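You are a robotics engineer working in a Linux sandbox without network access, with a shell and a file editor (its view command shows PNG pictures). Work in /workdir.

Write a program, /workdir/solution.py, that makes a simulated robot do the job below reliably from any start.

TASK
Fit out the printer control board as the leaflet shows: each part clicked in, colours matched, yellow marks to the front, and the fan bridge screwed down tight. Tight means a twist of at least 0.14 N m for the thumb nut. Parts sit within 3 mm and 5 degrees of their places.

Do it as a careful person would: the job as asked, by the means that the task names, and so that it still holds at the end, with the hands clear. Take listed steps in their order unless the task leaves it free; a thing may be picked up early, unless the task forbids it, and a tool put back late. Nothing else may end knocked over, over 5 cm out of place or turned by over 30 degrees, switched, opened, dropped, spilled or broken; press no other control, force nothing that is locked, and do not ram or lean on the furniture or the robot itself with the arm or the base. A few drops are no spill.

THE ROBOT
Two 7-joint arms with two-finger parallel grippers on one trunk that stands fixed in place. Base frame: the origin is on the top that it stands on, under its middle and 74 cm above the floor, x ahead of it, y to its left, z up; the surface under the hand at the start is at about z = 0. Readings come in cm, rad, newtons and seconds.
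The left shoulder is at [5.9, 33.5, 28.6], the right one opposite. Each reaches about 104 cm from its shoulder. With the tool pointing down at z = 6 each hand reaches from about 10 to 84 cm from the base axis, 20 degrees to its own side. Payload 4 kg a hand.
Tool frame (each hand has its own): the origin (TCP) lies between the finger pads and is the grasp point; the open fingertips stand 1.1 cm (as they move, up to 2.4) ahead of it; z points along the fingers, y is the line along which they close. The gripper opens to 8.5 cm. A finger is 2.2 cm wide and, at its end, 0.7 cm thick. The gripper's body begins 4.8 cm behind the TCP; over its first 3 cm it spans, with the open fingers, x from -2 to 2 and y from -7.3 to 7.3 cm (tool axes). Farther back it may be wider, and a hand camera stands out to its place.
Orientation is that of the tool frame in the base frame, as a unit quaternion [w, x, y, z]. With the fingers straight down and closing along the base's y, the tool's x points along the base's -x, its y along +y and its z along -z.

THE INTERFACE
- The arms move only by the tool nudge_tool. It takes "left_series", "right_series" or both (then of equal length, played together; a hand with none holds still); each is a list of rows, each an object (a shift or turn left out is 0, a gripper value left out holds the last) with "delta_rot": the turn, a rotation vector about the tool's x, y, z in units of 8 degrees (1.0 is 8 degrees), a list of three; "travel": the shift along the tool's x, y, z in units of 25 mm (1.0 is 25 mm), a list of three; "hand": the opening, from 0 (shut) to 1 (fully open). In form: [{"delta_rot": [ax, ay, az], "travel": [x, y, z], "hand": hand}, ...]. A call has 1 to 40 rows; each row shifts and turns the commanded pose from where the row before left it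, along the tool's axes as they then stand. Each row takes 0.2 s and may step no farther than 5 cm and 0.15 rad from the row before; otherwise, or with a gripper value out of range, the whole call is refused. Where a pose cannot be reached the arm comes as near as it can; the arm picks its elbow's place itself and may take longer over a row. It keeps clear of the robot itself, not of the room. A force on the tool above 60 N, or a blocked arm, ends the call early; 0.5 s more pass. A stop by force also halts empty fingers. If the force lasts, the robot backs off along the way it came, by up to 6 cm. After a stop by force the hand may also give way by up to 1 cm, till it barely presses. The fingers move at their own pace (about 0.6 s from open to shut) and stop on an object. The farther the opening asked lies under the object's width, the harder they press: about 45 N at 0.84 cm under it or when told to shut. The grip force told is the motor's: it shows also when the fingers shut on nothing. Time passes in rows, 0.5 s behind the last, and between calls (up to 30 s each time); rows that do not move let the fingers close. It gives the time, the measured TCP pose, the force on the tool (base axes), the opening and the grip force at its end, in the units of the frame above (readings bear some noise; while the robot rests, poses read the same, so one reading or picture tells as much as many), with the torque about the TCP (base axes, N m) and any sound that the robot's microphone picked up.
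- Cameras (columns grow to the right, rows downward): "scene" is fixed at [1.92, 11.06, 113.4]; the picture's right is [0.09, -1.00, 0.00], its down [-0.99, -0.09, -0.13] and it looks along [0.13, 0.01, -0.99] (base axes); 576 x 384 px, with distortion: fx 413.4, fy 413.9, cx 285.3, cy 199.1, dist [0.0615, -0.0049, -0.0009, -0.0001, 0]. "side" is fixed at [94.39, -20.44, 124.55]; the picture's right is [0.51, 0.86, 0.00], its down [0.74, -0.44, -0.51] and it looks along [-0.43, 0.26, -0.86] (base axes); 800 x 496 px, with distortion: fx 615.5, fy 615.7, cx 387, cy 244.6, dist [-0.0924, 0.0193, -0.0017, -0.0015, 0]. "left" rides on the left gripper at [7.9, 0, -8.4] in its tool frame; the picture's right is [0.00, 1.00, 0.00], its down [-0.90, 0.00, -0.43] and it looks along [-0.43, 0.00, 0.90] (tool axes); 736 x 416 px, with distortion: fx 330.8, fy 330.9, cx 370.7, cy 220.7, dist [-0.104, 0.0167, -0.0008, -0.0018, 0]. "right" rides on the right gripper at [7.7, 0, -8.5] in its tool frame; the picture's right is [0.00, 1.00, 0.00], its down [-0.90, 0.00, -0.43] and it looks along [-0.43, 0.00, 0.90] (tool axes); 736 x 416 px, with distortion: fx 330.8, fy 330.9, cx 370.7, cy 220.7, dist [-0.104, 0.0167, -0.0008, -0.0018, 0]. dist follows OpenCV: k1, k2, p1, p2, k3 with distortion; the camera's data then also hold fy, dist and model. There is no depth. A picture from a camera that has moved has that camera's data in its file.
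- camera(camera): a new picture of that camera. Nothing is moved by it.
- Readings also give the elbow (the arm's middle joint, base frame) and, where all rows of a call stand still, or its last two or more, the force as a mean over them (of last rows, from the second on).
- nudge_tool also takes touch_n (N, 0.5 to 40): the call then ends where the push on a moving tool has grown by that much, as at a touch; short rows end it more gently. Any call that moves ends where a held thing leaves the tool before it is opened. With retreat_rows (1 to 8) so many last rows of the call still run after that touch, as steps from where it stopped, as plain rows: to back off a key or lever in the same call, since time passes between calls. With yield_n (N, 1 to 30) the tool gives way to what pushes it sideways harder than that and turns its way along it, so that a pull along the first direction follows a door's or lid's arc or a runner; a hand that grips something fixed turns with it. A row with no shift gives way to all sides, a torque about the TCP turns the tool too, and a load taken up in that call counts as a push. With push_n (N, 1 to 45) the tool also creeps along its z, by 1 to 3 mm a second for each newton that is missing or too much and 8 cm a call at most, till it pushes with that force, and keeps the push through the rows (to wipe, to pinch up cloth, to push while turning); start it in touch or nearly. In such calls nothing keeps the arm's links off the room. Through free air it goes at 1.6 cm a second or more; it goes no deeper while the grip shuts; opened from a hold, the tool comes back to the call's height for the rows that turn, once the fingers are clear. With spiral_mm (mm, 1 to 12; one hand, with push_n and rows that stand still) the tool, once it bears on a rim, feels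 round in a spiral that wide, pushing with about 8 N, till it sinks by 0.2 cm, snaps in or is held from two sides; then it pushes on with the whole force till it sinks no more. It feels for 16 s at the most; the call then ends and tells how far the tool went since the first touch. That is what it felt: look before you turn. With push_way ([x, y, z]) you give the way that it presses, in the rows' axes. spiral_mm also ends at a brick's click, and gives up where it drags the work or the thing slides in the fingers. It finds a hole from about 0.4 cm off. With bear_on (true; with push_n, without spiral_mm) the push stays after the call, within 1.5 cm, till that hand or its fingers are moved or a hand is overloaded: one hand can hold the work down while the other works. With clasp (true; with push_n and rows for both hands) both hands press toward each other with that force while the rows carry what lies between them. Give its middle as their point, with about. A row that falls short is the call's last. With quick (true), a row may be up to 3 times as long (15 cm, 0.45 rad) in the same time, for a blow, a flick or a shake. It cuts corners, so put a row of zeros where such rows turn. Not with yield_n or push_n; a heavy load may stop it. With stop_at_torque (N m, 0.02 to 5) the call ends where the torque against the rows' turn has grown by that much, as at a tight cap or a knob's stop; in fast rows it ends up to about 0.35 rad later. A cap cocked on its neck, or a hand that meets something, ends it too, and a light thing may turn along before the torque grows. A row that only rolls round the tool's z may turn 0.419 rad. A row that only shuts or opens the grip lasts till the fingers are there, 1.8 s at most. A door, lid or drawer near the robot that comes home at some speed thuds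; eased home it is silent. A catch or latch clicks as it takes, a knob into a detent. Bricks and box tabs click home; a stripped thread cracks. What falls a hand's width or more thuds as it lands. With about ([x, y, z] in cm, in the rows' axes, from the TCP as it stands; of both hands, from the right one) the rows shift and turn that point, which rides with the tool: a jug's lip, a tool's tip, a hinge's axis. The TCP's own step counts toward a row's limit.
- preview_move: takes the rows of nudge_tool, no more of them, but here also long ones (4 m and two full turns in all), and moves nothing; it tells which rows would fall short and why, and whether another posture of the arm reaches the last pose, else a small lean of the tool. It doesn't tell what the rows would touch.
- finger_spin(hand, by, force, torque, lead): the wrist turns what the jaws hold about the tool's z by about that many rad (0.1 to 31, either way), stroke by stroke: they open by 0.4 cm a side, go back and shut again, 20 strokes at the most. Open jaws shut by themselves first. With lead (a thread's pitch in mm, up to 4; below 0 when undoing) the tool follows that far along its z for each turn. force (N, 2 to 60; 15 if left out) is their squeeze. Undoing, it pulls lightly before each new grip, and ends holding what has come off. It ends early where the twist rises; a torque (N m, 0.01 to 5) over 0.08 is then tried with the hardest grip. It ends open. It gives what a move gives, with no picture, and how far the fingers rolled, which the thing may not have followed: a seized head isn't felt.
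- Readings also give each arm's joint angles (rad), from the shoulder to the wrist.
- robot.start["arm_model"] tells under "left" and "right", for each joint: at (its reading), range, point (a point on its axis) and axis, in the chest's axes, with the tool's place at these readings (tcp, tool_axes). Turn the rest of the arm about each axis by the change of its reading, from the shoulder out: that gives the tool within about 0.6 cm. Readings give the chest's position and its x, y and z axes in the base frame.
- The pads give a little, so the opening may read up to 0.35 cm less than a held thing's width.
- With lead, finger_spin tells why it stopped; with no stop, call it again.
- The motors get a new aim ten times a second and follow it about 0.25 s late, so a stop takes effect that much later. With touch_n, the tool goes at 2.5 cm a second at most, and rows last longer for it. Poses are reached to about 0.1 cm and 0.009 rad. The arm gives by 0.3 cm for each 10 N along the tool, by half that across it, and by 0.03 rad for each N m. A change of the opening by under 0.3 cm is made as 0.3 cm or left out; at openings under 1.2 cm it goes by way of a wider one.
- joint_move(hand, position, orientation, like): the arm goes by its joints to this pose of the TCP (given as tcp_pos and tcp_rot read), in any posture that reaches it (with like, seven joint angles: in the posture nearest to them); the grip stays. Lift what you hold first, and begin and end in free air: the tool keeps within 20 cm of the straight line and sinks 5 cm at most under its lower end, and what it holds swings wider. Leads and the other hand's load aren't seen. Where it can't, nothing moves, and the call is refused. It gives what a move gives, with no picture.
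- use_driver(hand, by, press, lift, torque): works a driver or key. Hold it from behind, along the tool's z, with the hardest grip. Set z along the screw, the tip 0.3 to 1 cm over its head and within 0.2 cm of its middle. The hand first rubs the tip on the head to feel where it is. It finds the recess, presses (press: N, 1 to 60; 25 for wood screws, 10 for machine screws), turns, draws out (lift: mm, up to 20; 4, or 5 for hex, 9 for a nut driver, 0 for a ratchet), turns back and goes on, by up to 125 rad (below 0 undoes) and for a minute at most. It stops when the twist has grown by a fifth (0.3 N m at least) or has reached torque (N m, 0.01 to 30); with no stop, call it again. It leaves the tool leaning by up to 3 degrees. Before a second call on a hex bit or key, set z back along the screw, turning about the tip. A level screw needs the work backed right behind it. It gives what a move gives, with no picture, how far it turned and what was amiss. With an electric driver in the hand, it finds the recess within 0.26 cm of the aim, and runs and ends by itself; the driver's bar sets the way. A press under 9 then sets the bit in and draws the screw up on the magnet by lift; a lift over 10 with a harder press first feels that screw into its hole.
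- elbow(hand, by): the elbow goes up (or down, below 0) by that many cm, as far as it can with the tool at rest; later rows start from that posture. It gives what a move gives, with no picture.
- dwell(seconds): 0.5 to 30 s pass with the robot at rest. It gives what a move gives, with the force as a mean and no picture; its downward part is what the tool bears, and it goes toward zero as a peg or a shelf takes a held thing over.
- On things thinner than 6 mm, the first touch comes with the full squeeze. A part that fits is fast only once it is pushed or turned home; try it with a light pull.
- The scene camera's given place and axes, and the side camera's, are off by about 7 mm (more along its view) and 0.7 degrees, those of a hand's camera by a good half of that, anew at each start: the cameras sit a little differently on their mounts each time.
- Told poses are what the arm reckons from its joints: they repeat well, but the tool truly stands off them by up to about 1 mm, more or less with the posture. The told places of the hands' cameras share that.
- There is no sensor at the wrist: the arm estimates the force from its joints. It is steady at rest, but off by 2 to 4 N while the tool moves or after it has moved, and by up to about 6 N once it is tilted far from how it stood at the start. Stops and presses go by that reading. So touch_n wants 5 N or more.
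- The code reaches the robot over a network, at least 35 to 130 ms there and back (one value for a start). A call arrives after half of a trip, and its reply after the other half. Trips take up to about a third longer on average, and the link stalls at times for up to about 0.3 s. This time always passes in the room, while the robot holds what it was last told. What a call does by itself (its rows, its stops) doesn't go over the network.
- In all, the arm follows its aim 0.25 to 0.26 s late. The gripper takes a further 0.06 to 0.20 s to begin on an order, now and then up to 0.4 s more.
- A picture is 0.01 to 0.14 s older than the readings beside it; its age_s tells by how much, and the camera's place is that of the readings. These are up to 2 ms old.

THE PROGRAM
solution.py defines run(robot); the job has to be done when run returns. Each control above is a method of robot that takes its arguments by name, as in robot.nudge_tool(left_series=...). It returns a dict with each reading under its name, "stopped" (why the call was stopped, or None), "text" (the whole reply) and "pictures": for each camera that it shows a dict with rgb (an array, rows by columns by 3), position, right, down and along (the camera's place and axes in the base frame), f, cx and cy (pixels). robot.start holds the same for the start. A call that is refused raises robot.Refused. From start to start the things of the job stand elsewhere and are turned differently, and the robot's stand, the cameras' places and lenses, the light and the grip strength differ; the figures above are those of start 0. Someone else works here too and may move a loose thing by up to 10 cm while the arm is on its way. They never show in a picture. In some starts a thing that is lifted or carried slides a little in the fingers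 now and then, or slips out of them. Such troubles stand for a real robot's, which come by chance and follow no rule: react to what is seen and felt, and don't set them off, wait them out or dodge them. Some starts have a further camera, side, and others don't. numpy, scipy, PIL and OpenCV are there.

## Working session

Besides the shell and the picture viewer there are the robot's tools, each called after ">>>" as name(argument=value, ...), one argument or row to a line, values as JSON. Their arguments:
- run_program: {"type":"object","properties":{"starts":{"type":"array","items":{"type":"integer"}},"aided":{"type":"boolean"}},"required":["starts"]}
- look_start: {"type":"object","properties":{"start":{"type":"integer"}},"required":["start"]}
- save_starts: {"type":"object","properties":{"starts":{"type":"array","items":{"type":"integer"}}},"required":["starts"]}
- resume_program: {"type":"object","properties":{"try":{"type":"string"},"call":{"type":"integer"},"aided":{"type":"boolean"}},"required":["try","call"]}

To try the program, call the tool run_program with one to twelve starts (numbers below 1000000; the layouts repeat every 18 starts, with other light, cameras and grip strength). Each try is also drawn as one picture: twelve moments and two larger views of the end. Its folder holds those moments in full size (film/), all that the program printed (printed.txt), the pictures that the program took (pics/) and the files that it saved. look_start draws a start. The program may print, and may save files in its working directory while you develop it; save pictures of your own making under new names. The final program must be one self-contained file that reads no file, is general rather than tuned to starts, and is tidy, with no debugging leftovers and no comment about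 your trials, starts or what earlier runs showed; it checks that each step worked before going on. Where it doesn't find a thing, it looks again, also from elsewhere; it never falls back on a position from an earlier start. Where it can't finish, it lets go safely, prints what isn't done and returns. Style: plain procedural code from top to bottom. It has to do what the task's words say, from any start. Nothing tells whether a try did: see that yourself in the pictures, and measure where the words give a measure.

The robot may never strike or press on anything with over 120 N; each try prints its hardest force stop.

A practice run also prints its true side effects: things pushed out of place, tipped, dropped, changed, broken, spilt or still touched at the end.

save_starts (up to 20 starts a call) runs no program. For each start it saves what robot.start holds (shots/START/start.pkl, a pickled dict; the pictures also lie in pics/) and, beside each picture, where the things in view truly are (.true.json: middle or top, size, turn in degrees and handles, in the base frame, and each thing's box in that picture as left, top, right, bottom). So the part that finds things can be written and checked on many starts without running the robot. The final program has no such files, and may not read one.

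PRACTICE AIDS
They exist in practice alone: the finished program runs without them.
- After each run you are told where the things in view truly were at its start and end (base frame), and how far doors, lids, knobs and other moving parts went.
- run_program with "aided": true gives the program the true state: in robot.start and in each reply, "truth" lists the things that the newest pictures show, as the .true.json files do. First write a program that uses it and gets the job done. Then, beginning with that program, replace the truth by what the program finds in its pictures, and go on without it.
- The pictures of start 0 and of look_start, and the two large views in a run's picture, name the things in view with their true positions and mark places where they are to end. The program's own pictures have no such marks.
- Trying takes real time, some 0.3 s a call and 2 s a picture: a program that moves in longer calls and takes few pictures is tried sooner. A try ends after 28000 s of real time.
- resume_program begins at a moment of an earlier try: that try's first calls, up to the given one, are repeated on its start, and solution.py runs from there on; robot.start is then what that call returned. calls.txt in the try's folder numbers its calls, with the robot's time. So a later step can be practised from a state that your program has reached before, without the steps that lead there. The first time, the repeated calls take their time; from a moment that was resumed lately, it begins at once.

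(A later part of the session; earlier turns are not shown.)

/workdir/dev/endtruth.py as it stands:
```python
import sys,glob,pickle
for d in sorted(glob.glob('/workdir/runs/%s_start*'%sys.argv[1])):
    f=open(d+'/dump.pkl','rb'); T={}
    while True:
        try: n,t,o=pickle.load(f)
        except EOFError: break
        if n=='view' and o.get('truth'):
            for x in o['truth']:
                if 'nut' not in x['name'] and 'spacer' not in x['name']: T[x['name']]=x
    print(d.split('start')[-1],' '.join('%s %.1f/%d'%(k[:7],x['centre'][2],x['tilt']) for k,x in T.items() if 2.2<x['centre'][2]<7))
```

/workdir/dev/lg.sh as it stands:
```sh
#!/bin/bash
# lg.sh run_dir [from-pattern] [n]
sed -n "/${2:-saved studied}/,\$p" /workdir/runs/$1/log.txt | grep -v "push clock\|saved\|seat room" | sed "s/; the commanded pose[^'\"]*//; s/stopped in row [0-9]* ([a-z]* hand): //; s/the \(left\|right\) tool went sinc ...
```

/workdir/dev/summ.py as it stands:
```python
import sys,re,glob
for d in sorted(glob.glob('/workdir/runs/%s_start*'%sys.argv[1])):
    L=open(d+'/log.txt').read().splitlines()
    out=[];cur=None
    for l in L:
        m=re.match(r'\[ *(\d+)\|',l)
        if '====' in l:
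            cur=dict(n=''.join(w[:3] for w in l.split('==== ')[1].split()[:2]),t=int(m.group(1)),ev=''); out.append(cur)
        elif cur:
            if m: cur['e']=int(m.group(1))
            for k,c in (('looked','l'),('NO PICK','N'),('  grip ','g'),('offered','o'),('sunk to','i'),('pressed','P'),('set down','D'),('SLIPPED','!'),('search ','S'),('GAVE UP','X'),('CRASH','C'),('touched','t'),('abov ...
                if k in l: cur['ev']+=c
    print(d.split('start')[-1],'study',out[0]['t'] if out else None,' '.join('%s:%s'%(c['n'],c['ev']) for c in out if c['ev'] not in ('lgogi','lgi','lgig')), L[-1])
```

```bash
cd /workdir/dev; python3 summ.py 014; python3 endtruth.py 014; ./lg.sh 014_start97 "saved studied" 400 | grep -n -B12 -A8 "above 60"
```

```text
90 study 82 purste:lgogiP redste:lgogiP bluste:lgogiP whiste:lgogiP orater:rlgogi greter:lgogii fanbri:lg!Slgi [1401|1957] cpu 204.13
91 study 84 purste:rlrlSlglglglNlNlglNlNlNlNlglglglNlNlNlNX redste:lgogiPlgi bluste:lNlNlNlNlNlNlNlNlNlNlNlNlNlNlNlNlNlNlNlNX whiste:lgogiP rel:lNlNlNlNlNlNlNlNlNlNlNlNlNlNlNlNlNlNlNlNX promod:lgDlgDlgDlgDlgDlgDlgDX redfus:lgDlgogDlgogDlgogDlgogDlgogXD blufus:lgog!SSlNlNlNlNlNlNlNlllNlNlNlNlNlNX orater:rlg!SlgoogiiDlg!Slgogi greter:rlgogi lefthu:lgDlgig [2740|4110] cpu 565.70
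92 study 80 redste:lgogiP bluste:lgogiP whiste:lgogiP rel:lgog!Slgoogi redfus:lgiiDlgDlgogi orater:lgoogi greter:lgDlgogiiDlgii lefthu:lrrgiglg!SSSSX rigthu:lgiglg!SSSSX [2562|3818] cpu 339.73
93 study 74 purste:lgogiP redste:lgDlgogiP bluste:lgogiP whiste:lgogiP promod:lgiPlglgiPlglgiPlglglgiPlgi blufus:lgogii orater:lgogiiDlgi [1836|2621] cpu 275.86
94 study 160 purste:lgDlgogi redste:lgogiP bluste:lgogiP whiste:rlg!SllSlSllSlX promod:lSlgDlgiPlglglglglgiPlglgiPlglgiPlgDX orater:SSSSX greter:lgoogiiDlgii rigspa:SSSSX [2228|3149] cpu 458.02
95 study 79 purste:lgog!SlgogiP redste:lgogiP bluste:lgogiP whiste:lgogiPlgiPlgiP rel:lgDlgogiiDlgi promod:lgiP redfus:lgrogi blufus:lSlgogi greter:lgogogogoDlgogi lefthu:lgDlgig [1894|2679] cpu 269.26
96 study 80 purste:lg!SlgogiP redste:lgogiP bluste:lgogiiP whiste:lgogiP rel:lgogii promod:lgii redfus:lgogii orater:lgoogi greter:lgoogiiDlgiiDlgii lefspa:rlNrlNrlNrlNrlNrlNrlNrlNrlNrlNrlNrlNrlNrlNrlNrlNrlNrlNrlNrlNX [1454|2266] cpu 439.76
97 study 73 purste:lgogiP bluste:lgogiP whiste:lgogiP rel:lgDlgogi promod:rlgiDlgiPlgi redfus:lgDlgogi orater:lgogii [1657|2620] cpu 231.50
98 study 74 purste:lgogiP redste:lgogiP bluste:lgogiP whiste:lgogiP promod:lgiPlgiPlglglglglgiPllgiPlglgi redfus:lgDlgogi blufus:lgDlgogiiDlgogi orater:lgogiiDlgi greter:lgoogi lefthu:llglgig rigthu:lgDlgig [2185|2911] cpu 319.93
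90 fan bri 5.7/0 purple  3.0/0 red ste 3.0/0 blue st 3.0/0 white s 3.0/0 process 2.4/1 black r 2.9/0 red fus 2.7/1 blue fu 2.7/1 green t 2.9/0 orange  2.9/0
91 fan bri 5.7/0 red ste 3.0/0 white s 3.0/0 green t 2.9/0 orange  2.9/0
92 fan bri 5.7/0 purple  3.0/0 red ste 3.0/0 blue st 3.0/0 white s 3.0/0 process 2.5/1 black r 3.0/2 red fus 2.7/1 blue fu 2.8/1 green t 2.9/0 orange  2.9/0
93 fan bri 5.7/0 purple  3.0/0 red ste 3.0/0 blue st 3.0/0 white s 3.0/0 process 2.6/2 black r 2.9/0 red fus 2.7/2 blue fu 2.7/1 green t 2.9/0 orange  2.9/0
94 purple  3.0/0 red ste 3.0/0 blue st 3.0/0 black r 2.9/0 red fus 2.7/2 blue fu 2.7/1 green t 2.9/0
95 fan bri 5.7/0 purple  3.0/0 red ste 3.0/0 blue st 3.0/0 white s 3.0/0 process 2.4/1 black r 2.9/0 red fus 2.7/2 blue fu 2.7/2 green t 2.9/0 orange  2.9/0
96 purple  3.0/0 red ste 3.0/0 blue st 3.0/0 white s 3.0/0 process 2.6/4 black r 2.9/0 red fus 2.8/4 blue fu 2.8/1 green t 2.9/0 orange  2.9/0
97 fan bri 5.7/0 purple  3.0/0 red ste 3.0/0 blue st 3.0/0 white s 3.0/0 process 2.5/3 black r 2.9/0 red fus 2.7/1 blue fu 2.8/2 green t 2.9/0 orange  2.9/0
98 fan bri 5.7/0 purple  3.0/0 red ste 3.0/0 blue st 3.0/0 white s 3.0/0 process 2.6/3 black r 2.9/0 red fus 2.8/1 blue fu 2.7/1 green t 2.9/0 orange  2.9/0
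```

```bash
cd /workdir/dev; W=200 ./lg.sh 014_start92 "left thumb nut" 70
```

```text
[ 80] candidate left thumb nut 5.99 [ 18.85 -24.11 1.3 ] 
[ 80] candidate blue fuse 5.83 [22.85 21.59 0.21] 
[ 80] candidate red fuse 5.73 [ 37.19 -18.05 0.48] 
[ 80] candidate relay 4.74 [-5.13 -3.57 2.27] spare
[ 80] candidate white stepper driver 4.32 [26.16 31.31 0.71] 
[ 80] candidate left thumb nut 3.55 [16.33 -5.01 0.65] 
[ 80] candidate red stepper driver 2.91 [22.02 62.77 0.71] 
[ 80] candidate red stepper driver 1.84 [37.26 15.5 0.77] spare
[ 80] candidate processor module 1.55 [ 9.26 -47.46 0.64] spare
[ 80] clutter [[32, 67, 38, 73, 7], [41, 67, 45, 73, 8], [32, 74, 38, 82, 8], [41, 74, 47, 82, 8], [-3, 82, 17, 86, 29], [20, 82, 24, 86, 7]]
[ 80] ==== purple stepper driver
[ 118] looked left 2 [25.07 39.39 0.71] tilt 103.09 colours 2.68 edges 0.79
[ 118] pick plan left value 3.79 hold 0.38 bite 0.78 direct -0.00 pass 2.34 w 2.04 3.14 lean 13.00 jaw [-0. -1. -0.] way [-0.9 0. 0.44] 4
[ 123] before grip [ 0.02 -0.02 0. ] 2.44 0.88
[ 128] grip left 2.04 for 2.04
[ 130] in hand [-0.19 -0. -0. ] [-0.03 0.05 0.04] colours 1.80 edges 0.78 [3.27 2.96]
[ 130] hand-over plan 3 [0.96 0.96 1.1 ] [1.2 1.2 0.92] [4.35 3.75 3.73] 75 [38. 37. 12.] tip z [0. 0.25 0.71] jaw [ 0. -1. 0.]
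[ 142] offered [ 0.1 -0.04 0.09] [0.35 1.4 0.37] colours 2.39 edges 0.77 [3.84 3.5 1.85 1.78 2.63]
[ 149] grip right 1.20 for 1.20
[ 152] in hand [-0.06 -0. -0. ] [-0.03 -0.08 0.05] colours 1.53 edges 0.96 [3.28 1.76]
[ 159] board seen [ 0.02 -0.04 0.02] [-0. 0. -0.03] 0.78
[ 165] push 7 {} sank 0.36 [-0.8 -3.1 7.9]
[ 167] push 13 {} sank 0.00 [-2.5 -5.3 14.3]
[ 169] reply {'stopped': 'it sank and bears again, or is held from two sides', 'went': [-0.11, -0.13, -0.48], 'heard': 'snap'}
[ 170] push 13 {'spiral_mm': 2.5} sank 0.46 [ 1.3 -0.3 0.3]
[ 170] sunk to [ 0.08 -0.05 0.06] of 0.60 clicks 1
[ 173] ==== red stepper driver
[ 179] looked left 2 [21.37 62.83 0.71] tilt 103.09 colours 2.32 edges 0.67
[ 179] pick plan left value 4.39 hold 0.55 bite 1.39 direct 0.00 pass 2.36 w 2.04 3.14 lean 13.00 jaw [0. 1. 0.] way [-1. 0. 0.] 4
[ 183] before grip [ 0.01 0.03 -0. ] 2.79 0.62
[ 190] grip left 2.04 for 2.04
[ 193] in hand [-0.11 0.01 -0.01] [-0.09 -0.14 0.4 ] colours 2.72 edges 0.91 [4.38 3.83]
[ 193] hand-over plan 3 [0.84 0.96 0.91] [1.2 0.92 0.92] [4.17 3.73 3.73] 75 [38. 37. 12.] tip z [0. 0.25 0.95] jaw [ 0. -1. 0.]
[ 210] offered [0.03 0. 0.07] [ 0.11 -1.04 0.88] colours 2.28 edges 0.84 [3.85 3.54 1.9 2.02 2.23]
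[ 218] grip right 1.20 for 1.20
[ 221] in hand [-0.07 0. -0. ] [-0.02 0.27 0.04] colours 1.34 edges 0.97 [3.09 1.31]
[ 227] board seen [ 0.02 -0.04 0.01] [-0. -0. 0.01] 0.80
[ 232] push 7 {} sank 0.83 [-0.9 -1.5 7.5]
[ 233] push 13 {} sank 0.02 [-2.5 -3.6 14.1]
[ 233] sunk to [-0.07 0.02 0.05] of 0.60 clicks 0
[ 242] reply {'heard': 'snap'}
[ 242] push 20 {} sank 0.12 [-4. -7.1 19.2]
[ 242] pressed [ 0.05 0.05 -0.02] [-4. -7.1 19.2] 1
[ 244] ==== blue stepper driver
[ 251] looked left 2 [21.38 25.84 0.71] tilt 103.09 colours 3.04 edges 0.84
[ 251] pick plan left value 3.59 hold 0.35 bite 0.53 direct -0.00 pass 2.32 w 2.04 3.14 lean 27.00 jaw [0. 1. 0.] way [-0.77 0. 0.64] 8
[ 256] before grip [0.02 0. 0. ] 3.22 0.97
[ 264] grip left 2.04 for 2.04
[ 266] in hand [0.06 0.03 0. ] [-0.1 -0.18 0.21] colours 2.96 edges 0.93 [4.65 4.27]
[ 266] hand-over plan 3 [0.88 1.01 0.91] [1.2 0.92 0.92] [4.29 3.73 3.73] 75 [38. 37. 12.] tip z [0. 0.25 0.89] jaw [ 0. -1. 0.]
[ 279] offered [-0.01 0.03 0.07] [-1.92 -0.57 -0.04] colours 2.14 edges 0.89 [3.78 3.45 1.82 1.81 2.19]
[ 287] grip right 1.25 for 1.20
[ 290] in hand [-0.12 0. -0. ] [-0.03 0.24 0.06] colours 1.46 edges 0.97 [3.21 2.87]
[ 296] board seen [ 0.03 -0.01 0.01] [-0. -0. 0.01] 0.76
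[ 301] push 7 {} sank 0.70 [-3.2 -2.1 6.9]
[ 302] push 13 {} sank 0.01 [-3.7 -3.3 13.6]
[ 302] sunk to [-0.07 -0. 0.21] of 0.60 clicks 0
[ 312] reply {'heard': 'snap'}
[ 312] push 20 {} sank 0.11 [-2.9 -3.8 19.2]
[ 312] pressed [ 0.03 0.1 -0.03] [-2.9 -3.8 19.2] 1
[ 313] ==== white stepper driver
[ 321] looked left 2 [26.13 31.3 0.71] tilt 103.09 colours 2.80 edges 0.90
[ 321] pick plan left value 4.29 hold 0.55 bite 1.39 direct 0.00 pass 2.36 w 2.04 3.14 lean 13.00 jaw [-0. -1. -0.] way [-1. 0. 0.] 8
[ 326] before grip [ 0.05 -0.01 0. ] 2.41 0.99
[ 334] grip left 2.04 for 2.04
[ 336] in hand [-0.05 -0.01 0. ] [-0.05 0.23 0.07] colours 2.67 edges 0.85 [4.26 3.57]
[ 336] hand-over plan 3 [0.92 0.92 0.91] [1.2 1.2 0.92] [4.35 3.75 3.73] 75 [29. 34. 12.] tip z [0. 0.25 0.77] jaw [ 0. -1. 0.]
[ 354] offered [ 0.22 -0.01 0.07] [0.7 0.76 0.43] colours 2.22 edges 0.83 [3.77 3.41 1.98 2.53 2.2 ]
[ 362] grip right 1.20 for 1.20
[ 366] in hand [-0.06 0. -0. ] [-0.05 0.24 0.08] colours 1.24 edges 0.83 [2.79 2.44]
```

```bash
cd /workdir/dev; W=200 ./lg.sh 014_start92 "==== left spacer" 110; grep -n "60\|force" /workdir/runs/014_start97/log.txt | grep -i "stop" | head
```

```text
[1151] ==== left spacer
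[1156] looked left 2 [14.34 4.34 1.71] tilt 0.53 colours 2.74 edges 0.69
[1156] pick plan left value 7.54 hold 1.10 bite 2.11 direct 5.00 pass 2.36 w 1.30 2.40 lean 0.53 jaw [-0.71 -0.71 0. ] way [ 0. 0. -1.] 8
[1170] before grip [ 0.01 0.03 -0. ] 2.39 0.72
[1174] grip left 1.25 for 1.30
[1177] in hand [-0.13 0. 0. ] [-0.01 -0.27 0. ] colours 2.16 edges 0.88 [3.79 3.38]
[1180] board seen [-0.01 0.01 0.01] [-0. -0. 0.09] 0.56
[1184] reply {'stopped': "the force on the tool changed by as much as was asked's line, as far along as the tool got"}
[1186] touch at [ 0.02 -0.05 4.78]
[1192] reply {'stopped': 'it sank and bears again, or is held from two sides', 'went': [-0.21, 0.01, -4.79]}
[1193] push 10 {'spiral_mm': 4} sank 4.80 [-0.2 -0.4 0.5]
[1193] sunk to [ 0.05 -0.15 -0.02] of 4.75
[1196] in place [ 0.02 0.04 -0. ] colours 1.56 edges 0.51
[1196] ==== right spacer
[1200] looked right 2 [ 37.96 -24.28 1.71] tilt 0.53 colours 2.27 edges 0.71
[1200] pick plan right value 7.57 hold 1.26 bite 2.65 direct 4.99 pass 1.77 w 1.30 2.40 lean 0.53 jaw [-1. -0. 0.] way [ 0. 0. -1.] 8
[1215] before grip [-0. -0.02 -0. ] 2.39 0.71
[1222] grip right 1.27 for 1.30
[1225] in hand [-0.03 0. 0. ] [-0.03 -0.37 -0. ] colours 1.84 edges 0.76 [3.28 3.01]
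[1228] board seen [ 0.02 -0.01 -0. ] [-0. 0. -0.01] 0.53
[1232] reply {'stopped': "the force on the tool changed by as much as was asked's line, as far along as the tool got"}
[1234] touch at [-0. 0.01 4.8 ]
[1238] reply {'stopped': 'it sank and bears again, or is held from two sides', 'went': [-0.05, -0.08, -4.72]}
[1239] push 10 {'spiral_mm': 4} sank 4.82 [-0.6 -0.7 -0.3]
[1239] sunk to [ 0. -0.06 -0.02] of 4.75
[1242] in place [ 0.01 -0.01 -0. ] colours 1.49 edges 0.64
[1242] ==== fan bridge
[1248] looked right 2 [ 43.33 -13.96 2.07] tilt 0.44 colours 3.14 edges 0.86
[1248] pick plan right value 7.51 hold 0.97 bite 0.38 direct 5.00 pass 0.00 w 4.40 5.50 lean 0.44 jaw [0. 1. 0.] way [-0. -0. -1.] 8
[1253] before grip [0.01 0. 0. ] 3.38 0.95
[1261] grip right 4.39 for 4.40
[1263] in hand [ 0.04 0.01 -0.01] [ 0.04 -0.07 -0.02] colours 2.95 edges 0.90 [4.6 4.22]
[1269] board seen [ 0.02 -0.03 0. ] [-0. 0. 0.01] 0.77
[1275] reply {'stopped': "the force on the tool changed by as much as was asked's line, as far along as the tool got"}
[1276] touch at [-0.04 -0.03 -0.06]
[1276] sunk to [ 0.03 -0.04 -0.06] of 1.35
[1279] in place [ 0.07 -0.04 -0.03] colours 2.68 edges 0.80
[1279] ==== left thumb nut
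[1286] looked right 2 [ 18.75 -24.09 0.66] tilt 0.65 colours 2.89 edges 0.46
[1286] pick plan left value 6.39 hold 0.83 bite 1.03 direct 5.00 pass 0.00 w 2.15 3.25 lean 0.65 jaw [-0.71 -0.71 0. ] way [ 0. 0. -1.] 4
[1299] no route after making way left
[1306] no route after making way left
[1307] preview right hand would fall short: row 14, 15, 16 (row 14: joint 7 at its end (1 is at the shoulder); short by 2.7 cm and 0.122 rad; another posture of the arm reaches the last pose)
[1326] before grip [-0.05 -0.06 -0. ] 3.27 0.45
[1332] grip left 2.21 for 2.15
[1334] in hand [-0.07 0.02 -0. ] [ 0.04 0.11 -0. ] colours 3.02 edges 0.52 [4.1 4. ]
[1339] board seen [-0.01 0.05 0. ] [0. 0. 0.07] 0.65
[1344] reply {'stopped': "the force on the tool changed by as much as was asked's line, as far along as the tool got"}
[1362] reply {'went': [0.03, 0.02, -0.12]}
[1362] push 8 {'spiral_mm': 3} sank 0.12 [-4.3 2.8 9.3]
[1362] sunk to [-0.05 0.01 0.46] of 0.95
[1366] grip left 2.16 for 2.15
[1424] reply {'fingers rolled': 12.566, 'strokes': 5}
[1481] reply {'fingers rolled': 12.566, 'strokes': 5}
[1557] reply {'stopped': 'the twist at the wrist rose to the torque asked for', 'fingers rolled': 10.891, 'strokes': 8}
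[1564] reply {'fingers rolled': 0.995, 'strokes': 1}
[1571] looked left 2 [39.18 23.22 5.95] tilt 1.51 colours 1.93 edges 0.56
[1571] pick plan left value 7.34 hold 0.73 bite 0.73 direct 4.99 pass 0.00 w 2.15 3.25 lean 1.51 jaw [0. 1. 0.] way [-0. -0. -1.] 8
[1580] before grip [0.02 0. 0. ] 2.28 0.61
[1586] grip left 2.09 for 2.15
[1587] reply {'stopped': 'the held thing left the tool'}
[1587] SLIPPED Slipped()
[1587] search left thumb nut [39.21 23.32 0. ]
[1677] search left thumb nut [39.21 23.32 0. ]
[1762] search left thumb nut [39.21 23.32 0. ]
[1852] search left thumb nut [39.21 23.32 0. ]
[1937] GAVE UP left thumb nut
[1937] ==== right thumb nut
[1945] looked right 2 [16.16 -5.37 0.66] tilt 0.65 colours 2.97 edges 0.28
[1945] pick plan right value 7.31 hold 0.83 bite 0.97 direct 4.99 pass 0.00 w 2.15 3.25 lean 0.65 jaw [ 0.71 -0.71 0. ] way [ 0. 0. -1.] 8
[1954] before grip [ 0.01 0.01 -0. ] 3.22 0.50
[1958] grip right 2.04 for 2.15
[1960] in hand [ 0. -0. -0.] [-0.01 -0.01 -0. ] colours 2.81 edges 0.46 [3.79 3.65]
[1963] board seen [ 0.05 -0.08 -0.01] [-0. -0. 0.13] 0.59
[1970] reply {'stopped': "the force on the tool changed by as much as was asked's line, as far along as the tool got"}
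[1988] reply {'went': [0.02, 0.0, -0.08]}
[1988] push 8 {'spiral_mm': 3} sank 0.10 [-1.8 -3. 6.3]
[1988] sunk to [ 0.01 -0.06 0.51] of 0.95
[1992] grip right 2.04 for 2.15
[2051] reply {'fingers rolled': 12.566, 'strokes': 6}
[2110] reply {'fingers rolled': 12.566, 'strokes': 6}
[2182] reply {'stopped': 'the twist at the wrist rose to the torque asked for', 'fingers rolled': 11.641, 'strokes': 8}
[2189] reply {'fingers rolled': 0.995, 'strokes': 1}
[2195] looked right 2 [39.14 4.8 5.99] tilt 3.33 colours 1.73 edges 0.62
[2195] pick plan right value 7.35 hold 0.73 bite 0.73 direct 4.99 pass 0.00 w 2.15 3.25 lean 3.33 jaw [1. 0. 0.] way [-0. -0. -1.] 8
[2203] before grip [-0.04 -0.01 -0. ] 2.36 0.61
[2210] grip right 2.16 for 2.15
[2212] reply {'stopped': 'the held thing left the tool'}
[2212] SLIPPED Slipped()
[2212] search right thumb nut [39.02 4.86 0. ]
[2296] search right thumb nut [39.02 4.86 0. ]
[2383] search right thumb nut [39.02 4.86 0. ]
[2470] search right thumb nut [39.02 4.86 0. ]
[2477] candidate left thumb nut 1.60 [39.72 30.25 1.07] 
[2557] GAVE UP right thumb nut
[2562] END ['left thumb nut', 'right thumb nut']
[2562] cpu 339.73
273:[ 997|1575]    reply {'stopped': "stopped in row 15 (right hand): the force on the tool changed by as much as was asked; the commanded pose now lies on the row's line, as far along as the tool got"}
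286:[1035|1633]    reply {'stopped': "stopped in row 5 (right hand): the force on the tool changed by as much as was asked; the commanded pose now lies on the row's line, as far along as the tool got"}
301:[1082|1692]    reply {'stopped': "stopped in row 7 (right hand): the force on the tool changed by as much as was asked; the commanded pose now lies on the row's line, as far along as the tool got"}
314:[1128|1752]    reply {'stopped': "stopped in row 7 (left hand): the force on the tool changed by as much as was asked; the commanded pose now lies on the row's line, as far along as the tool got"}
334:[1403|2163]    reply {'stopped': "stopped in row 7 (left hand): the force on the tool changed by as much as was asked; the commanded pose now lies on the row's line, as far along as the tool got"}
339:[1417|2179]    reply {'stopped': 'stopped in row 7 (left hand): the force on the tool passed its limit at 60 N (the readings are from after the stop); the commanded pose is now the measured one', 'left hand out of reach, approached as far as the arm can': 'row 7 (row 7: joint 7 at its end (1 is at the shoulder); short by 0.0 cm and 0.035 rad)', 'stops so far': '1, the hardest at 60 N'}
340:[1484|2310]    reply {'stops so far': '1, the hardest at 60 N', 'fingers rolled': 12.566, 'strokes': 6}
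341:[1542|2416]    reply {'stops so far': '1, the hardest at 60 N', 'fingers rolled': 12.566, 'strokes': 6}
342:[1604|2517]    reply {'stops so far': '1, the hardest at 60 N', 'fingers rolled': 12.566, 'strokes': 6}
343:[1640|2590]    reply {'stopped': 'the twist at the wrist rose to the torque asked for', 'stops so far': '1, the hardest at 60 N', 'fingers rolled': 2.827, 'strokes': 6}
```

```bash
cd /workdir/runs; for s in 90 91 92 93 95 97 98; do echo == $s; grep -h "fingers rolled\|in place\|sunk to.*0.95\|grip.*2.15\|above 60\|limit at 60" 014_start$s/log.txt | tail -n 18 | sed 's/.stops so far.: .1, the hardest at 60 N., //' | cut -c1-150; done; ls 014_start92 014_start92/* | head -60
```

```text
== 90
[ 863|1355]    in place [0.07 0.02 0.  ] colours 0.97 edges 0.35
[ 925|1444]    in place [ 0.02  0.07 -0.03] colours 2.50 edges 0.88
[ 946|1470]    grip right 2.12 for 2.15
[ 967|1501]    sunk to [0.05 0.06 0.44] of 0.95
[ 970|1504]    grip right 2.05 for 2.15
[1020|1549]    reply {'fingers rolled': 12.566, 'strokes': 5}
[1077|1597]    reply {'fingers rolled': 12.566, 'strokes': 5}
[1142|1661]    reply {'stopped': 'the twist at the wrist rose to the torque asked for', 'fingers rolled': 11.764, 'strokes': 6}
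[1153|1673]    reply {'stopped': 'the twist at the wrist rose to the torque asked for', 'fingers rolled': 0.035, 'strokes': 2}
[1155|1677]    in place [-0.02 -0.05 -0.01] colours 2.31 edges 0.62
[1183|1715]    grip left 2.05 for 2.15
[1210|1753]    sunk to [ 0.02 -0.03  0.46] of 0.95
[1213|1756]    grip left 2.05 for 2.15
[1263|1808]    reply {'fingers rolled': 12.566, 'strokes': 5}
[1319|1861]    reply {'fingers rolled': 12.566, 'strokes': 5}
[1384|1933]    reply {'stopped': 'the twist at the wrist rose to the torque asked for', 'fingers rolled': 12.165, 'strokes': 6}
[1395|1948]    reply {'stopped': 'the twist at the wrist rose to the torque asked for', 'fingers rolled': 0.035, 'strokes': 2}
[1397|1954]    in place [0.11 0.01 0.  ] colours 2.24 edges 0.70
== 91
[2215|3483]    grip right 2.20 for 2.15
[2242|3515]    grip right 2.20 for 2.15
[2271|3547]    sunk to [-0.07 -0.01  0.42] of 0.95
[2275|3551]    grip right 2.16 for 2.15
[2333|3593]    reply {'fingers rolled': 12.566, 'strokes': 5}
[2390|3635]    reply {'fingers rolled': 12.566, 'strokes': 5}
[2462|3751]    reply {'fingers rolled': 11.956, 'strokes': 6}
[2490|3803]    reply {'stopped': 'the twist at the wrist rose to the torque asked for', 'fingers rolled': 1.85, 'strokes': 3}
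[2502|3825]    reply {'stopped': 'the twist at the wrist rose to the torque asked for', 'fingers rolled': 0.035, 'strokes': 2}
[2504|3829]    in place [-0.04 -0.02 -0.01] colours 2.14 edges 0.65
[2527|3859]    grip left 2.16 for 2.15
[2549|3891]    sunk to [-0.12  0.15  0.59] of 0.95
[2552|3895]    grip left 2.05 for 2.15
[2602|3949]    reply {'fingers rolled': 12.566, 'strokes': 5}
[2659|4013]    reply {'fingers rolled': 12.566, 'strokes': 6}
[2722|4086]    reply {'stopped': 'the twist at the wrist rose to the torque asked for', 'fingers rolled': 11.694, 'strokes': 7}
[2734|4100]    reply {'stopped': 'the twist at the wrist rose to the torque asked for', 'fingers rolled': 0.017, 'strokes': 2}
[2736|4105]    in place [ 0.15  0.15 -0.01] colours 2.50 edges 0.75
== 92
[1242|1977]    in place [ 0.01 -0.01 -0.  ] colours 1.49 edges 0.64
[1279|2033]    in place [ 0.07 -0.04 -0.03] colours 2.68 edges 0.80
[1332|2095]    grip left 2.21 for 2.15
[1362|2141]    sunk to [-0.05  0.01  0.46] of 0.95
[1366|2146]    grip left 2.16 for 2.15
[1424|2196]    reply {'fingers rolled': 12.566, 'strokes': 5}
[1481|2251]    reply {'fingers rolled': 12.566, 'strokes': 5}
[1557|2408]    reply {'stopped': 'the twist at the wrist rose to the torque asked for', 'fingers rolled': 10.891, 'strokes': 8}
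[1564|2426]    reply {'fingers rolled': 0.995, 'strokes': 1}
[1586|2457]    grip left 2.09 for 2.15
[1958|2973]    grip right 2.04 for 2.15
[1988|3022]    sunk to [ 0.01 -0.06  0.51] of 0.95
[1992|3026]    grip right 2.04 for 2.15
[2051|3093]    reply {'fingers rolled': 12.566, 'strokes': 6}
[2110|3162]    reply {'fingers rolled': 12.566, 'strokes': 6}
[2182|3274]    reply {'stopped': 'the twist at the wrist rose to the torque asked for', 'fingers rolled': 11.641, 'strokes': 8}
[2189|3287]    reply {'fingers rolled': 0.995, 'strokes': 1}
[2210|3315]    grip right 2.16 for 2.15
== 93
[1236|1881]    in place [-0.03 -0.01 -0.  ] colours 1.51 edges 0.77
[1295|1961]    in place [0.07 0.05 0.  ] colours 1.17 edges 0.38
[1345|2040]    in place [ 0.04 -0.11 -0.02] colours 2.91 edges 0.88
[1368|2079]    grip right 2.16 for 2.15
[1397|2122]    sunk to [0.06 0.02 0.47] of 0.95
[1401|2126]    grip right 2.08 for 2.15
[1461|2187]    reply {'fingers rolled': 12.566, 'strokes': 6}
[1518|2252]    reply {'fingers rolled': 12.566, 'strokes': 6}
[1574|2341]    reply {'stopped': 'the twist at the wrist rose to the torque asked for', 'fingers rolled': 11.292, 'strokes': 6}
[1588|2363]    in place [ 0.07 -0.02  0.01] colours 1.34 edges 0.55
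[1612|2396]    grip right 2.11 for 2.15
[1633|2426]    sunk to [ 0.12 -0.04  0.5 ] of 0.95
[1636|2429]    grip right 2.03 for 2.15
[1695|2481]    reply {'fingers rolled': 12.566, 'strokes': 6}
[1753|2530]    reply {'fingers rolled': 12.566, 'strokes': 6}
[1818|2599]    reply {'stopped': 'the twist at the wrist rose to the torque asked for', 'fingers rolled': 11.886, 'strokes': 7}
[1829|2613]    reply {'stopped': 'the twist at the wrist rose to the torque asked for', 'fingers rolled': 0.017, 'strokes': 2}
[1831|2617]    in place [ 0.03  0.01 -0.01] colours 2.03 edges 0.66
== 95
[1371|2054]    grip right 2.21 for 2.15
[1401|2097]    grip right 2.21 for 2.15
[1431|2138]    sunk to [-0.1  -0.12  0.61] of 0.95
[1435|2141]    grip right 2.21 for 2.15
[1485|2182]    reply {'fingers rolled': 12.566, 'strokes': 5}
[1543|2238]    reply {'fingers rolled': 12.566, 'strokes': 5}
[1607|2312]    reply {'stopped': 'the twist at the wrist rose to the torque asked for', 'fingers rolled': 11.938, 'strokes': 6}
[1618|2324]    reply {'stopped': 'the twist at the wrist rose to the torque asked for', 'fingers rolled': 0.035, 'strokes': 2}
[1621|2328]    in place [ 0.04  0.09 -0.  ] colours 1.80 edges 0.51
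[1645|2357]    grip right 2.11 for 2.15
[1675|2403]    sunk to [0.07 0.02 0.47] of 0.95
[1679|2406]    grip right 2.03 for 2.15
[1730|2449]    reply {'fingers rolled': 12.566, 'strokes': 5}
[1787|2495]    reply {'fingers rolled': 12.566, 'strokes': 5}
[1848|2594]    reply {'fingers rolled': 12.566, 'strokes': 5}
[1875|2646]    reply {'stopped': 'the twist at the wrist rose to the torque asked for', 'fingers rolled': 1.833, 'strokes': 3}
[1887|2670]    reply {'stopped': 'the twist at the wrist rose to the torque asked for', 'fingers rolled': 0.367, 'strokes': 2}
[1889|2674]    in place [ 0.07  0.05 -0.01] colours 1.96 edges 0.58
== 97
[1146|1776]    sunk to [0.09 0.08 0.44] of 0.95
[1150|1781]    grip left 2.03 for 2.15
[1200|1831]    reply {'fingers rolled': 12.566, 'strokes': 5}
[1256|1888]    reply {'fingers rolled': 12.566, 'strokes': 5}
[1337|2045]    reply {'fingers rolled': 12.566, 'strokes': 7}
[1354|2079]    reply {'stopped': 'the twist at the wrist rose to the torque asked for', 'fingers rolled': 0.733, 'strokes': 2}
[1372|2113]    reply {'stopped': 'the twist at the wrist rose to the torque asked for', 'fingers rolled': 0.14, 'strokes': 2}
[1374|2119]    in place [-0.03 -0.02 -0.01] colours 2.00 edges 0.65
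[1393|2148]    grip left 2.20 for 2.15
[1412|2172]    sunk to [-0.01 -0.03  0.57] of 0.95
[1415|2175]    grip left 2.20 for 2.15
[1417|2179]    reply {'stopped': 'stopped in row 7 (left hand): the force on the tool passed its limit at 60 N (the readings are from after the stop);
[1484|2310]    reply {'fingers rolled': 12.566, 'strokes': 6}
[1542|2416]    reply {'fingers rolled': 12.566, 'strokes': 6}
[1604|2517]    reply {'fingers rolled': 12.566, 'strokes': 6}
[1640|2590]    reply {'stopped': 'the twist at the wrist rose to the torque asked for', 'fingers rolled': 2.827, 'strokes': 6}
[1651|2611]    reply {'stopped': 'the twist at the wrist rose to the torque asked for', 'fingers rolled': 0.035, 'strokes': 2}
[1653|2616]    in place [ 0.08 -0.03 -0.01] colours 2.36 edges 0.66
== 98
[1630|2361]    in place [ 0.02  0.05 -0.02] colours 3.09 edges 0.92
[1682|2428]    grip right 2.11 for 2.15
[1706|2454]    sunk to [ 0.05 -0.    0.53] of 0.95
[1709|2456]    grip right 2.05 for 2.15
[1759|2496]    reply {'fingers rolled': 12.566, 'strokes': 5}
[1815|2547]    reply {'fingers rolled': 12.566, 'strokes': 5}
[1880|2610]    reply {'stopped': 'the twist at the wrist rose to the torque asked for', 'fingers rolled': 12.147, 'strokes': 6}
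[1891|2623]    reply {'stopped': 'the twist at the wrist rose to the torque asked for', 'fingers rolled': 0.035, 'strokes': 2}
[1894|2628]    in place [ 0.01  0.13 -0.  ] colours 1.89 edges 0.49
[1915|2659]    grip right 2.05 for 2.15
[1956|2710]    grip right 2.05 for 2.15
[1984|2743]    sunk to [ 0.07 -0.27  0.52] of 0.95
[1988|2746]    grip right 2.05 for 2.15
[2046|2790]    reply {'fingers rolled': 12.566, 'strokes': 6}
[2104|2835]    reply {'fingers rolled': 12.566, 'strokes': 6}
[2167|2892]    reply {'stopped': 'the twist at the wrist rose to the torque asked for', 'fingers rolled': 11.659, 'strokes': 7}
[2178|2904]    reply {'stopped': 'the twist at the wrist rose to the torque asked for', 'fingers rolled': 0.035, 'strokes': 2}
[2181|2908]    in place [-0.1   0.01 -0.01] colours 2.33 edges 0.59
014_start92/after_0.pkl
014_start92/after_1.pkl
014_start92/after_10.pkl
014_start92/after_11.pkl
014_start92/after_12.pkl
014_start92/after_13.pkl
014_start92/after_14.pkl
014_start92/after_2.pkl
014_start92/after_3.pkl
014_start92/after_4.pkl
014_start92/after_5.pkl
014_start92/after_6.pkl
014_start92/after_7.pkl
014_start92/after_8.pkl
014_start92/after_9.pkl
014_start92/calls.txt
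014_start92/dump.pkl
014_start92/film.png
014_start92/log.txt
014_start92/printed.txt
014_start92/solution.py
014_start92/studied.pkl

014_start92:
after_0.pkl
after_1.pkl
after_10.pkl
after_11.pkl
after_12.pkl
after_13.pkl
after_14.pkl
after_2.pkl
after_3.pkl
after_4.pkl
after_5.pkl
after_6.pkl
after_7.pkl
after_8.pkl
after_9.pkl
calls.txt
dump.pkl
film
film.png
log.txt
pics
printed.txt
solution.py
studied.pkl

014_start92/film:
00_0s.png
01_63s.png
02_148s.png
03_241s.png
04_371s.png
05_578s.png
06_888s.png
07_1095s.png
08_1362s.png
09_1735s.png
```

```bash
cd /workdir/dev; W=330 ./lg.sh 014_start91 "saved studied" 75
```

```text
[ 84] ==== purple stepper driver
[ 118] no route right True [ 4. -1.38]
[ 120] looked right 2 [17.15 33.97 0.71] tilt 103.09 colours 2.64 edges 0.76
[ 120] pick plan right value 2.92 hold 0.38 bite 0.78 direct -0.00 pass 2.34 w 2.04 3.14 lean 13.00 jaw [-0. -1. -0.] way [-0.9 0. 0.44] 5
[ 126] before grip [0.06 0.07 0. ] -3.29 0.00
[ 128] no route right True [ 4. -1.42]
[ 130] looked right 2 [16.47 35.31 0.71] tilt 103.09 colours -1.97 edges 0.01
[ 130] search purple stepper driver [17.15 33.97 0.71]
[ 142] candidate purple stepper driver 3.45 [10.65 39.75 0.71] 
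[ 147] looked left 2 [10.18 39.52 0.71] tilt 103.09 colours 3.03 edges 0.77
[ 147] pick plan left value 1.12 hold 0.50 bite 1.13 direct 0.00 pass 0.00 w 2.04 3.14 lean 42.00 jaw [0. 1. 0.] way [-0.88 0. -0.48] 2
[ 151] preview left hand would fall short: row 18 (row 18: the arm would meet the robot's body; short by 2.8 cm and 0.0 rad; no clear posture reaches the last pose from here)
[ 155] before grip [ 0.2 -0.33 0. ] 1.48 0.38
[ 156] reply {'left hand out of reach, approached as far as the arm can': "row 1 (row 1: the arm would meet the robot's body; short by 0.7 cm and 0.0 rad)"}
[ 160] reply {'left hand out of reach, approached as far as the arm can': "row 1 (row 1: the arm would meet the robot's body; short by 1.5 cm and 0.0 rad)"}
[ 161] reply {'left hand out of reach, approached as far as the arm can': "row 1 (row 1: the arm would meet the robot's body; short by 1.5 cm and 0.0 rad)"}
[ 162] grip left 0.00 for 2.04
[ 169] looked left 2 [10.2 39.47 0.71] tilt 103.09 colours 3.14 edges 0.66
[ 169] pick plan left value 0.98 hold 0.50 bite 1.13 direct 0.00 pass 0.00 w 2.04 3.14 lean 42.00 jaw [ 0. -1. -0.] way [-0.88 0. -0.48] 2
[ 173] preview left hand would fall short: row 17 (row 17: the arm would meet the robot's body; short by 3.0 cm and 0.0 rad; no clear posture reaches the last pose from here)
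[ 184] before grip [ 0.03 0.16 -0. ] 3.41 0.69
[ 186] reply {'left hand out of reach, approached as far as the arm can': "row 1 (row 1: the arm would meet the robot's body; short by 0.4 cm and 0.0 rad)"}
[ 189] reply {'left hand out of reach, approached as far as the arm can': "row 1 (row 1: the arm would meet the robot's body; short by 1.4 cm and 0.0 rad)"}
[ 190] reply {'left hand out of reach, approached as far as the arm can': "row 1 (row 1: the arm would meet the robot's body; short by 1.4 cm and 0.0 rad)"}
[ 191] grip left 0.00 for 2.04
[ 200] looked left 2 [10.15 39.46 0.71] tilt 103.09 colours 3.16 edges 0.71
[ 200] pick plan left value -1.30 hold 0.50 bite 1.13 direct 0.00 pass 0.00 w 2.04 2.54 lean 42.00 jaw [ 0. -1. -0.] way [-0.88 0. -0.48] 1
[ 204] preview left hand would fall short: row 17 (row 17: the arm would meet the robot's body; short by 2.4 cm and 0.0 rad; no clear posture reaches the last pose from here)
[ 215] before grip [ 0.07 0.16 -0. ] 3.48 0.76
[ 216] reply {'left hand out of reach, approached as far as the arm can': "row 2 (row 2: the arm would meet the robot's body; short by 0.5 cm and 0.0 rad)"}
[ 219] reply {'left hand out of reach, approached as far as the arm can': "row 1 (row 1: the arm would meet the robot's body; short by 2.0 cm and 0.0 rad)"}
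[ 220] reply {'left hand out of reach, approached as far as the arm can': "row 1 (row 1: the arm would meet the robot's body; short by 2.0 cm and 0.0 rad)"}
[ 221] grip left 0.00 for 2.04
[ 230] looked left 2 [10.16 39.44 0.71] tilt 103.09 colours 3.23 edges 0.68
[ 230] NO PICK
[ 237] looked left 2 [10.17 39.46 0.71] tilt 103.09 colours 3.17 edges 0.71
[ 237] NO PICK
[ 244] looked left 2 [10.18 39.46 0.71] tilt 103.09 colours 3.16 edges 0.73
[ 244] pick plan left value -3.31 hold 0.50 bite 1.13 direct 0.00 pass 0.00 w 2.04 2.54 lean 42.00 jaw [ 0. -1. -0.] way [-0.88 0. -0.48] 1
[ 248] preview left hand would fall short: row 17 (row 17: the arm would meet the robot's body; short by 2.6 cm and 0.0 rad; no clear posture reaches the last pose from here)
[ 258] before grip [0.05 0.17 0. ] 3.48 0.74
[ 259] reply {'left hand out of reach, approached as far as the arm can': "row 2 (row 2: the arm would meet the robot's body; short by 0.5 cm and 0.0 rad)"}
[ 262] reply {'left hand out of reach, approached as far as the arm can': "row 1 (row 1: the arm would meet the robot's body; short by 2.1 cm and 0.0 rad)"}
[ 263] reply {'left hand out of reach, approached as far as the arm can': "row 1 (row 1: the arm would meet the robot's body; short by 2.1 cm and 0.0 rad)"}
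[ 265] grip left 0.00 for 2.04
[ 274] looked left 2 [10.17 39.45 0.71] tilt 103.09 colours 3.18 edges 0.70
[ 274] NO PICK
[ 281] looked left 2 [10.17 39.46 0.71] tilt 103.09 colours 3.20 edges 0.71
[ 281] NO PICK
[ 287] looked left 2 [10.16 39.44 0.71] tilt 103.09 colours 3.17 edges 0.65
[ 287] NO PICK
[ 294] looked left 2 [10.16 39.45 0.71] tilt 103.09 colours 3.18 edges 0.70
[ 294] NO PICK
[ 301] looked left 2 [10.16 39.46 0.71] tilt 103.09 colours 3.20 edges 0.73
[ 301] pick plan left value -5.30 hold 0.50 bite 1.13 direct 0.00 pass 0.00 w 2.04 2.54 lean 42.00 jaw [ 0. -1. -0.] way [-0.88 0. -0.48] 1
[ 304] preview left hand would fall short: row 17 (row 17: the arm would meet the robot's body; short by 2.6 cm and 0.0 rad; no clear posture reaches the last pose from here)
[ 314] before grip [ 0.07 0.18 -0. ] 3.44 0.68
[ 316] reply {'left hand out of reach, approached as far as the arm can': "row 2 (row 2: the arm would meet the robot's body; short by 0.6 cm and 0.0 rad)"}
[ 319] reply {'left hand out of reach, approached as far as the arm can': "row 1 (row 1: the arm would meet the robot's body; short by 2.1 cm and 0.0 rad)"}
[ 320] reply {'left hand out of reach, approached as far as the arm can': "row 1 (row 1: the arm would meet the robot's body; short by 2.1 cm and 0.0 rad)"}
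[ 321] grip left 0.00 for 2.04
[ 330] looked left 2 [10.15 39.44 0.71] tilt 103.09 colours 3.22 edges 0.65
[ 330] pick plan left value -7.31 hold 0.50 bite 1.13 direct 0.00 pass 0.00 w 2.04 2.54 lean 42.00 jaw [ 0. -1. -0.] way [-0.88 0. -0.48] 1
[ 334] preview left hand would fall short: row 17 (row 17: the arm would meet the robot's body; short by 2.4 cm and 0.0 rad; no clear posture reaches the last pose from here)
[ 344] before grip [ 0.07 0.2 -0. ] 3.50 0.69
[ 345] reply {'left hand out of reach, approached as far as the arm can': "row 2 (row 2: the arm would meet the robot's body; short by 0.7 cm and 0.0 rad)"}
[ 349] reply {'left hand out of reach, approached as far as the arm can': "row 1 (row 1: the arm would meet the robot's body; short by 2.2 cm and 0.0 rad)"}
[ 349] reply {'left hand out of reach, approached as far as the arm can': "row 1 (row 1: the arm would meet the robot's body; short by 2.2 cm and 0.0 rad)"}
[ 350] grip left 0.00 for 2.04
[ 359] looked left 2 [10.16 39.44 0.71] tilt 103.09 colours 3.18 edges 0.70
[ 359] pick plan left value -9.30 hold 0.50 bite 1.13 direct 0.00 pass 0.00 w 2.04 2.54 lean 42.00 jaw [ 0. -1. -0.] way [-0.88 0. -0.48] 1
[ 363] preview left hand would fall short: row 17 (row 17: the arm would meet the robot's body; short by 2.5 cm and 0.0 rad; no clear posture reaches the last pose from here)
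[ 374] before grip [ 0.07 0.21 -0. ] 3.37 0.77
[ 375] reply {'left hand out of reach, approached as far as the arm can': "row 2 (row 2: the arm would meet the robot's body; short by 0.4 cm and 0.0 rad)"}
[ 378] reply {'left hand out of reach, approached as far as the arm can': "row 1 (row 1: the arm would meet the robot's body; short by 1.9 cm and 0.0 rad)"}
```

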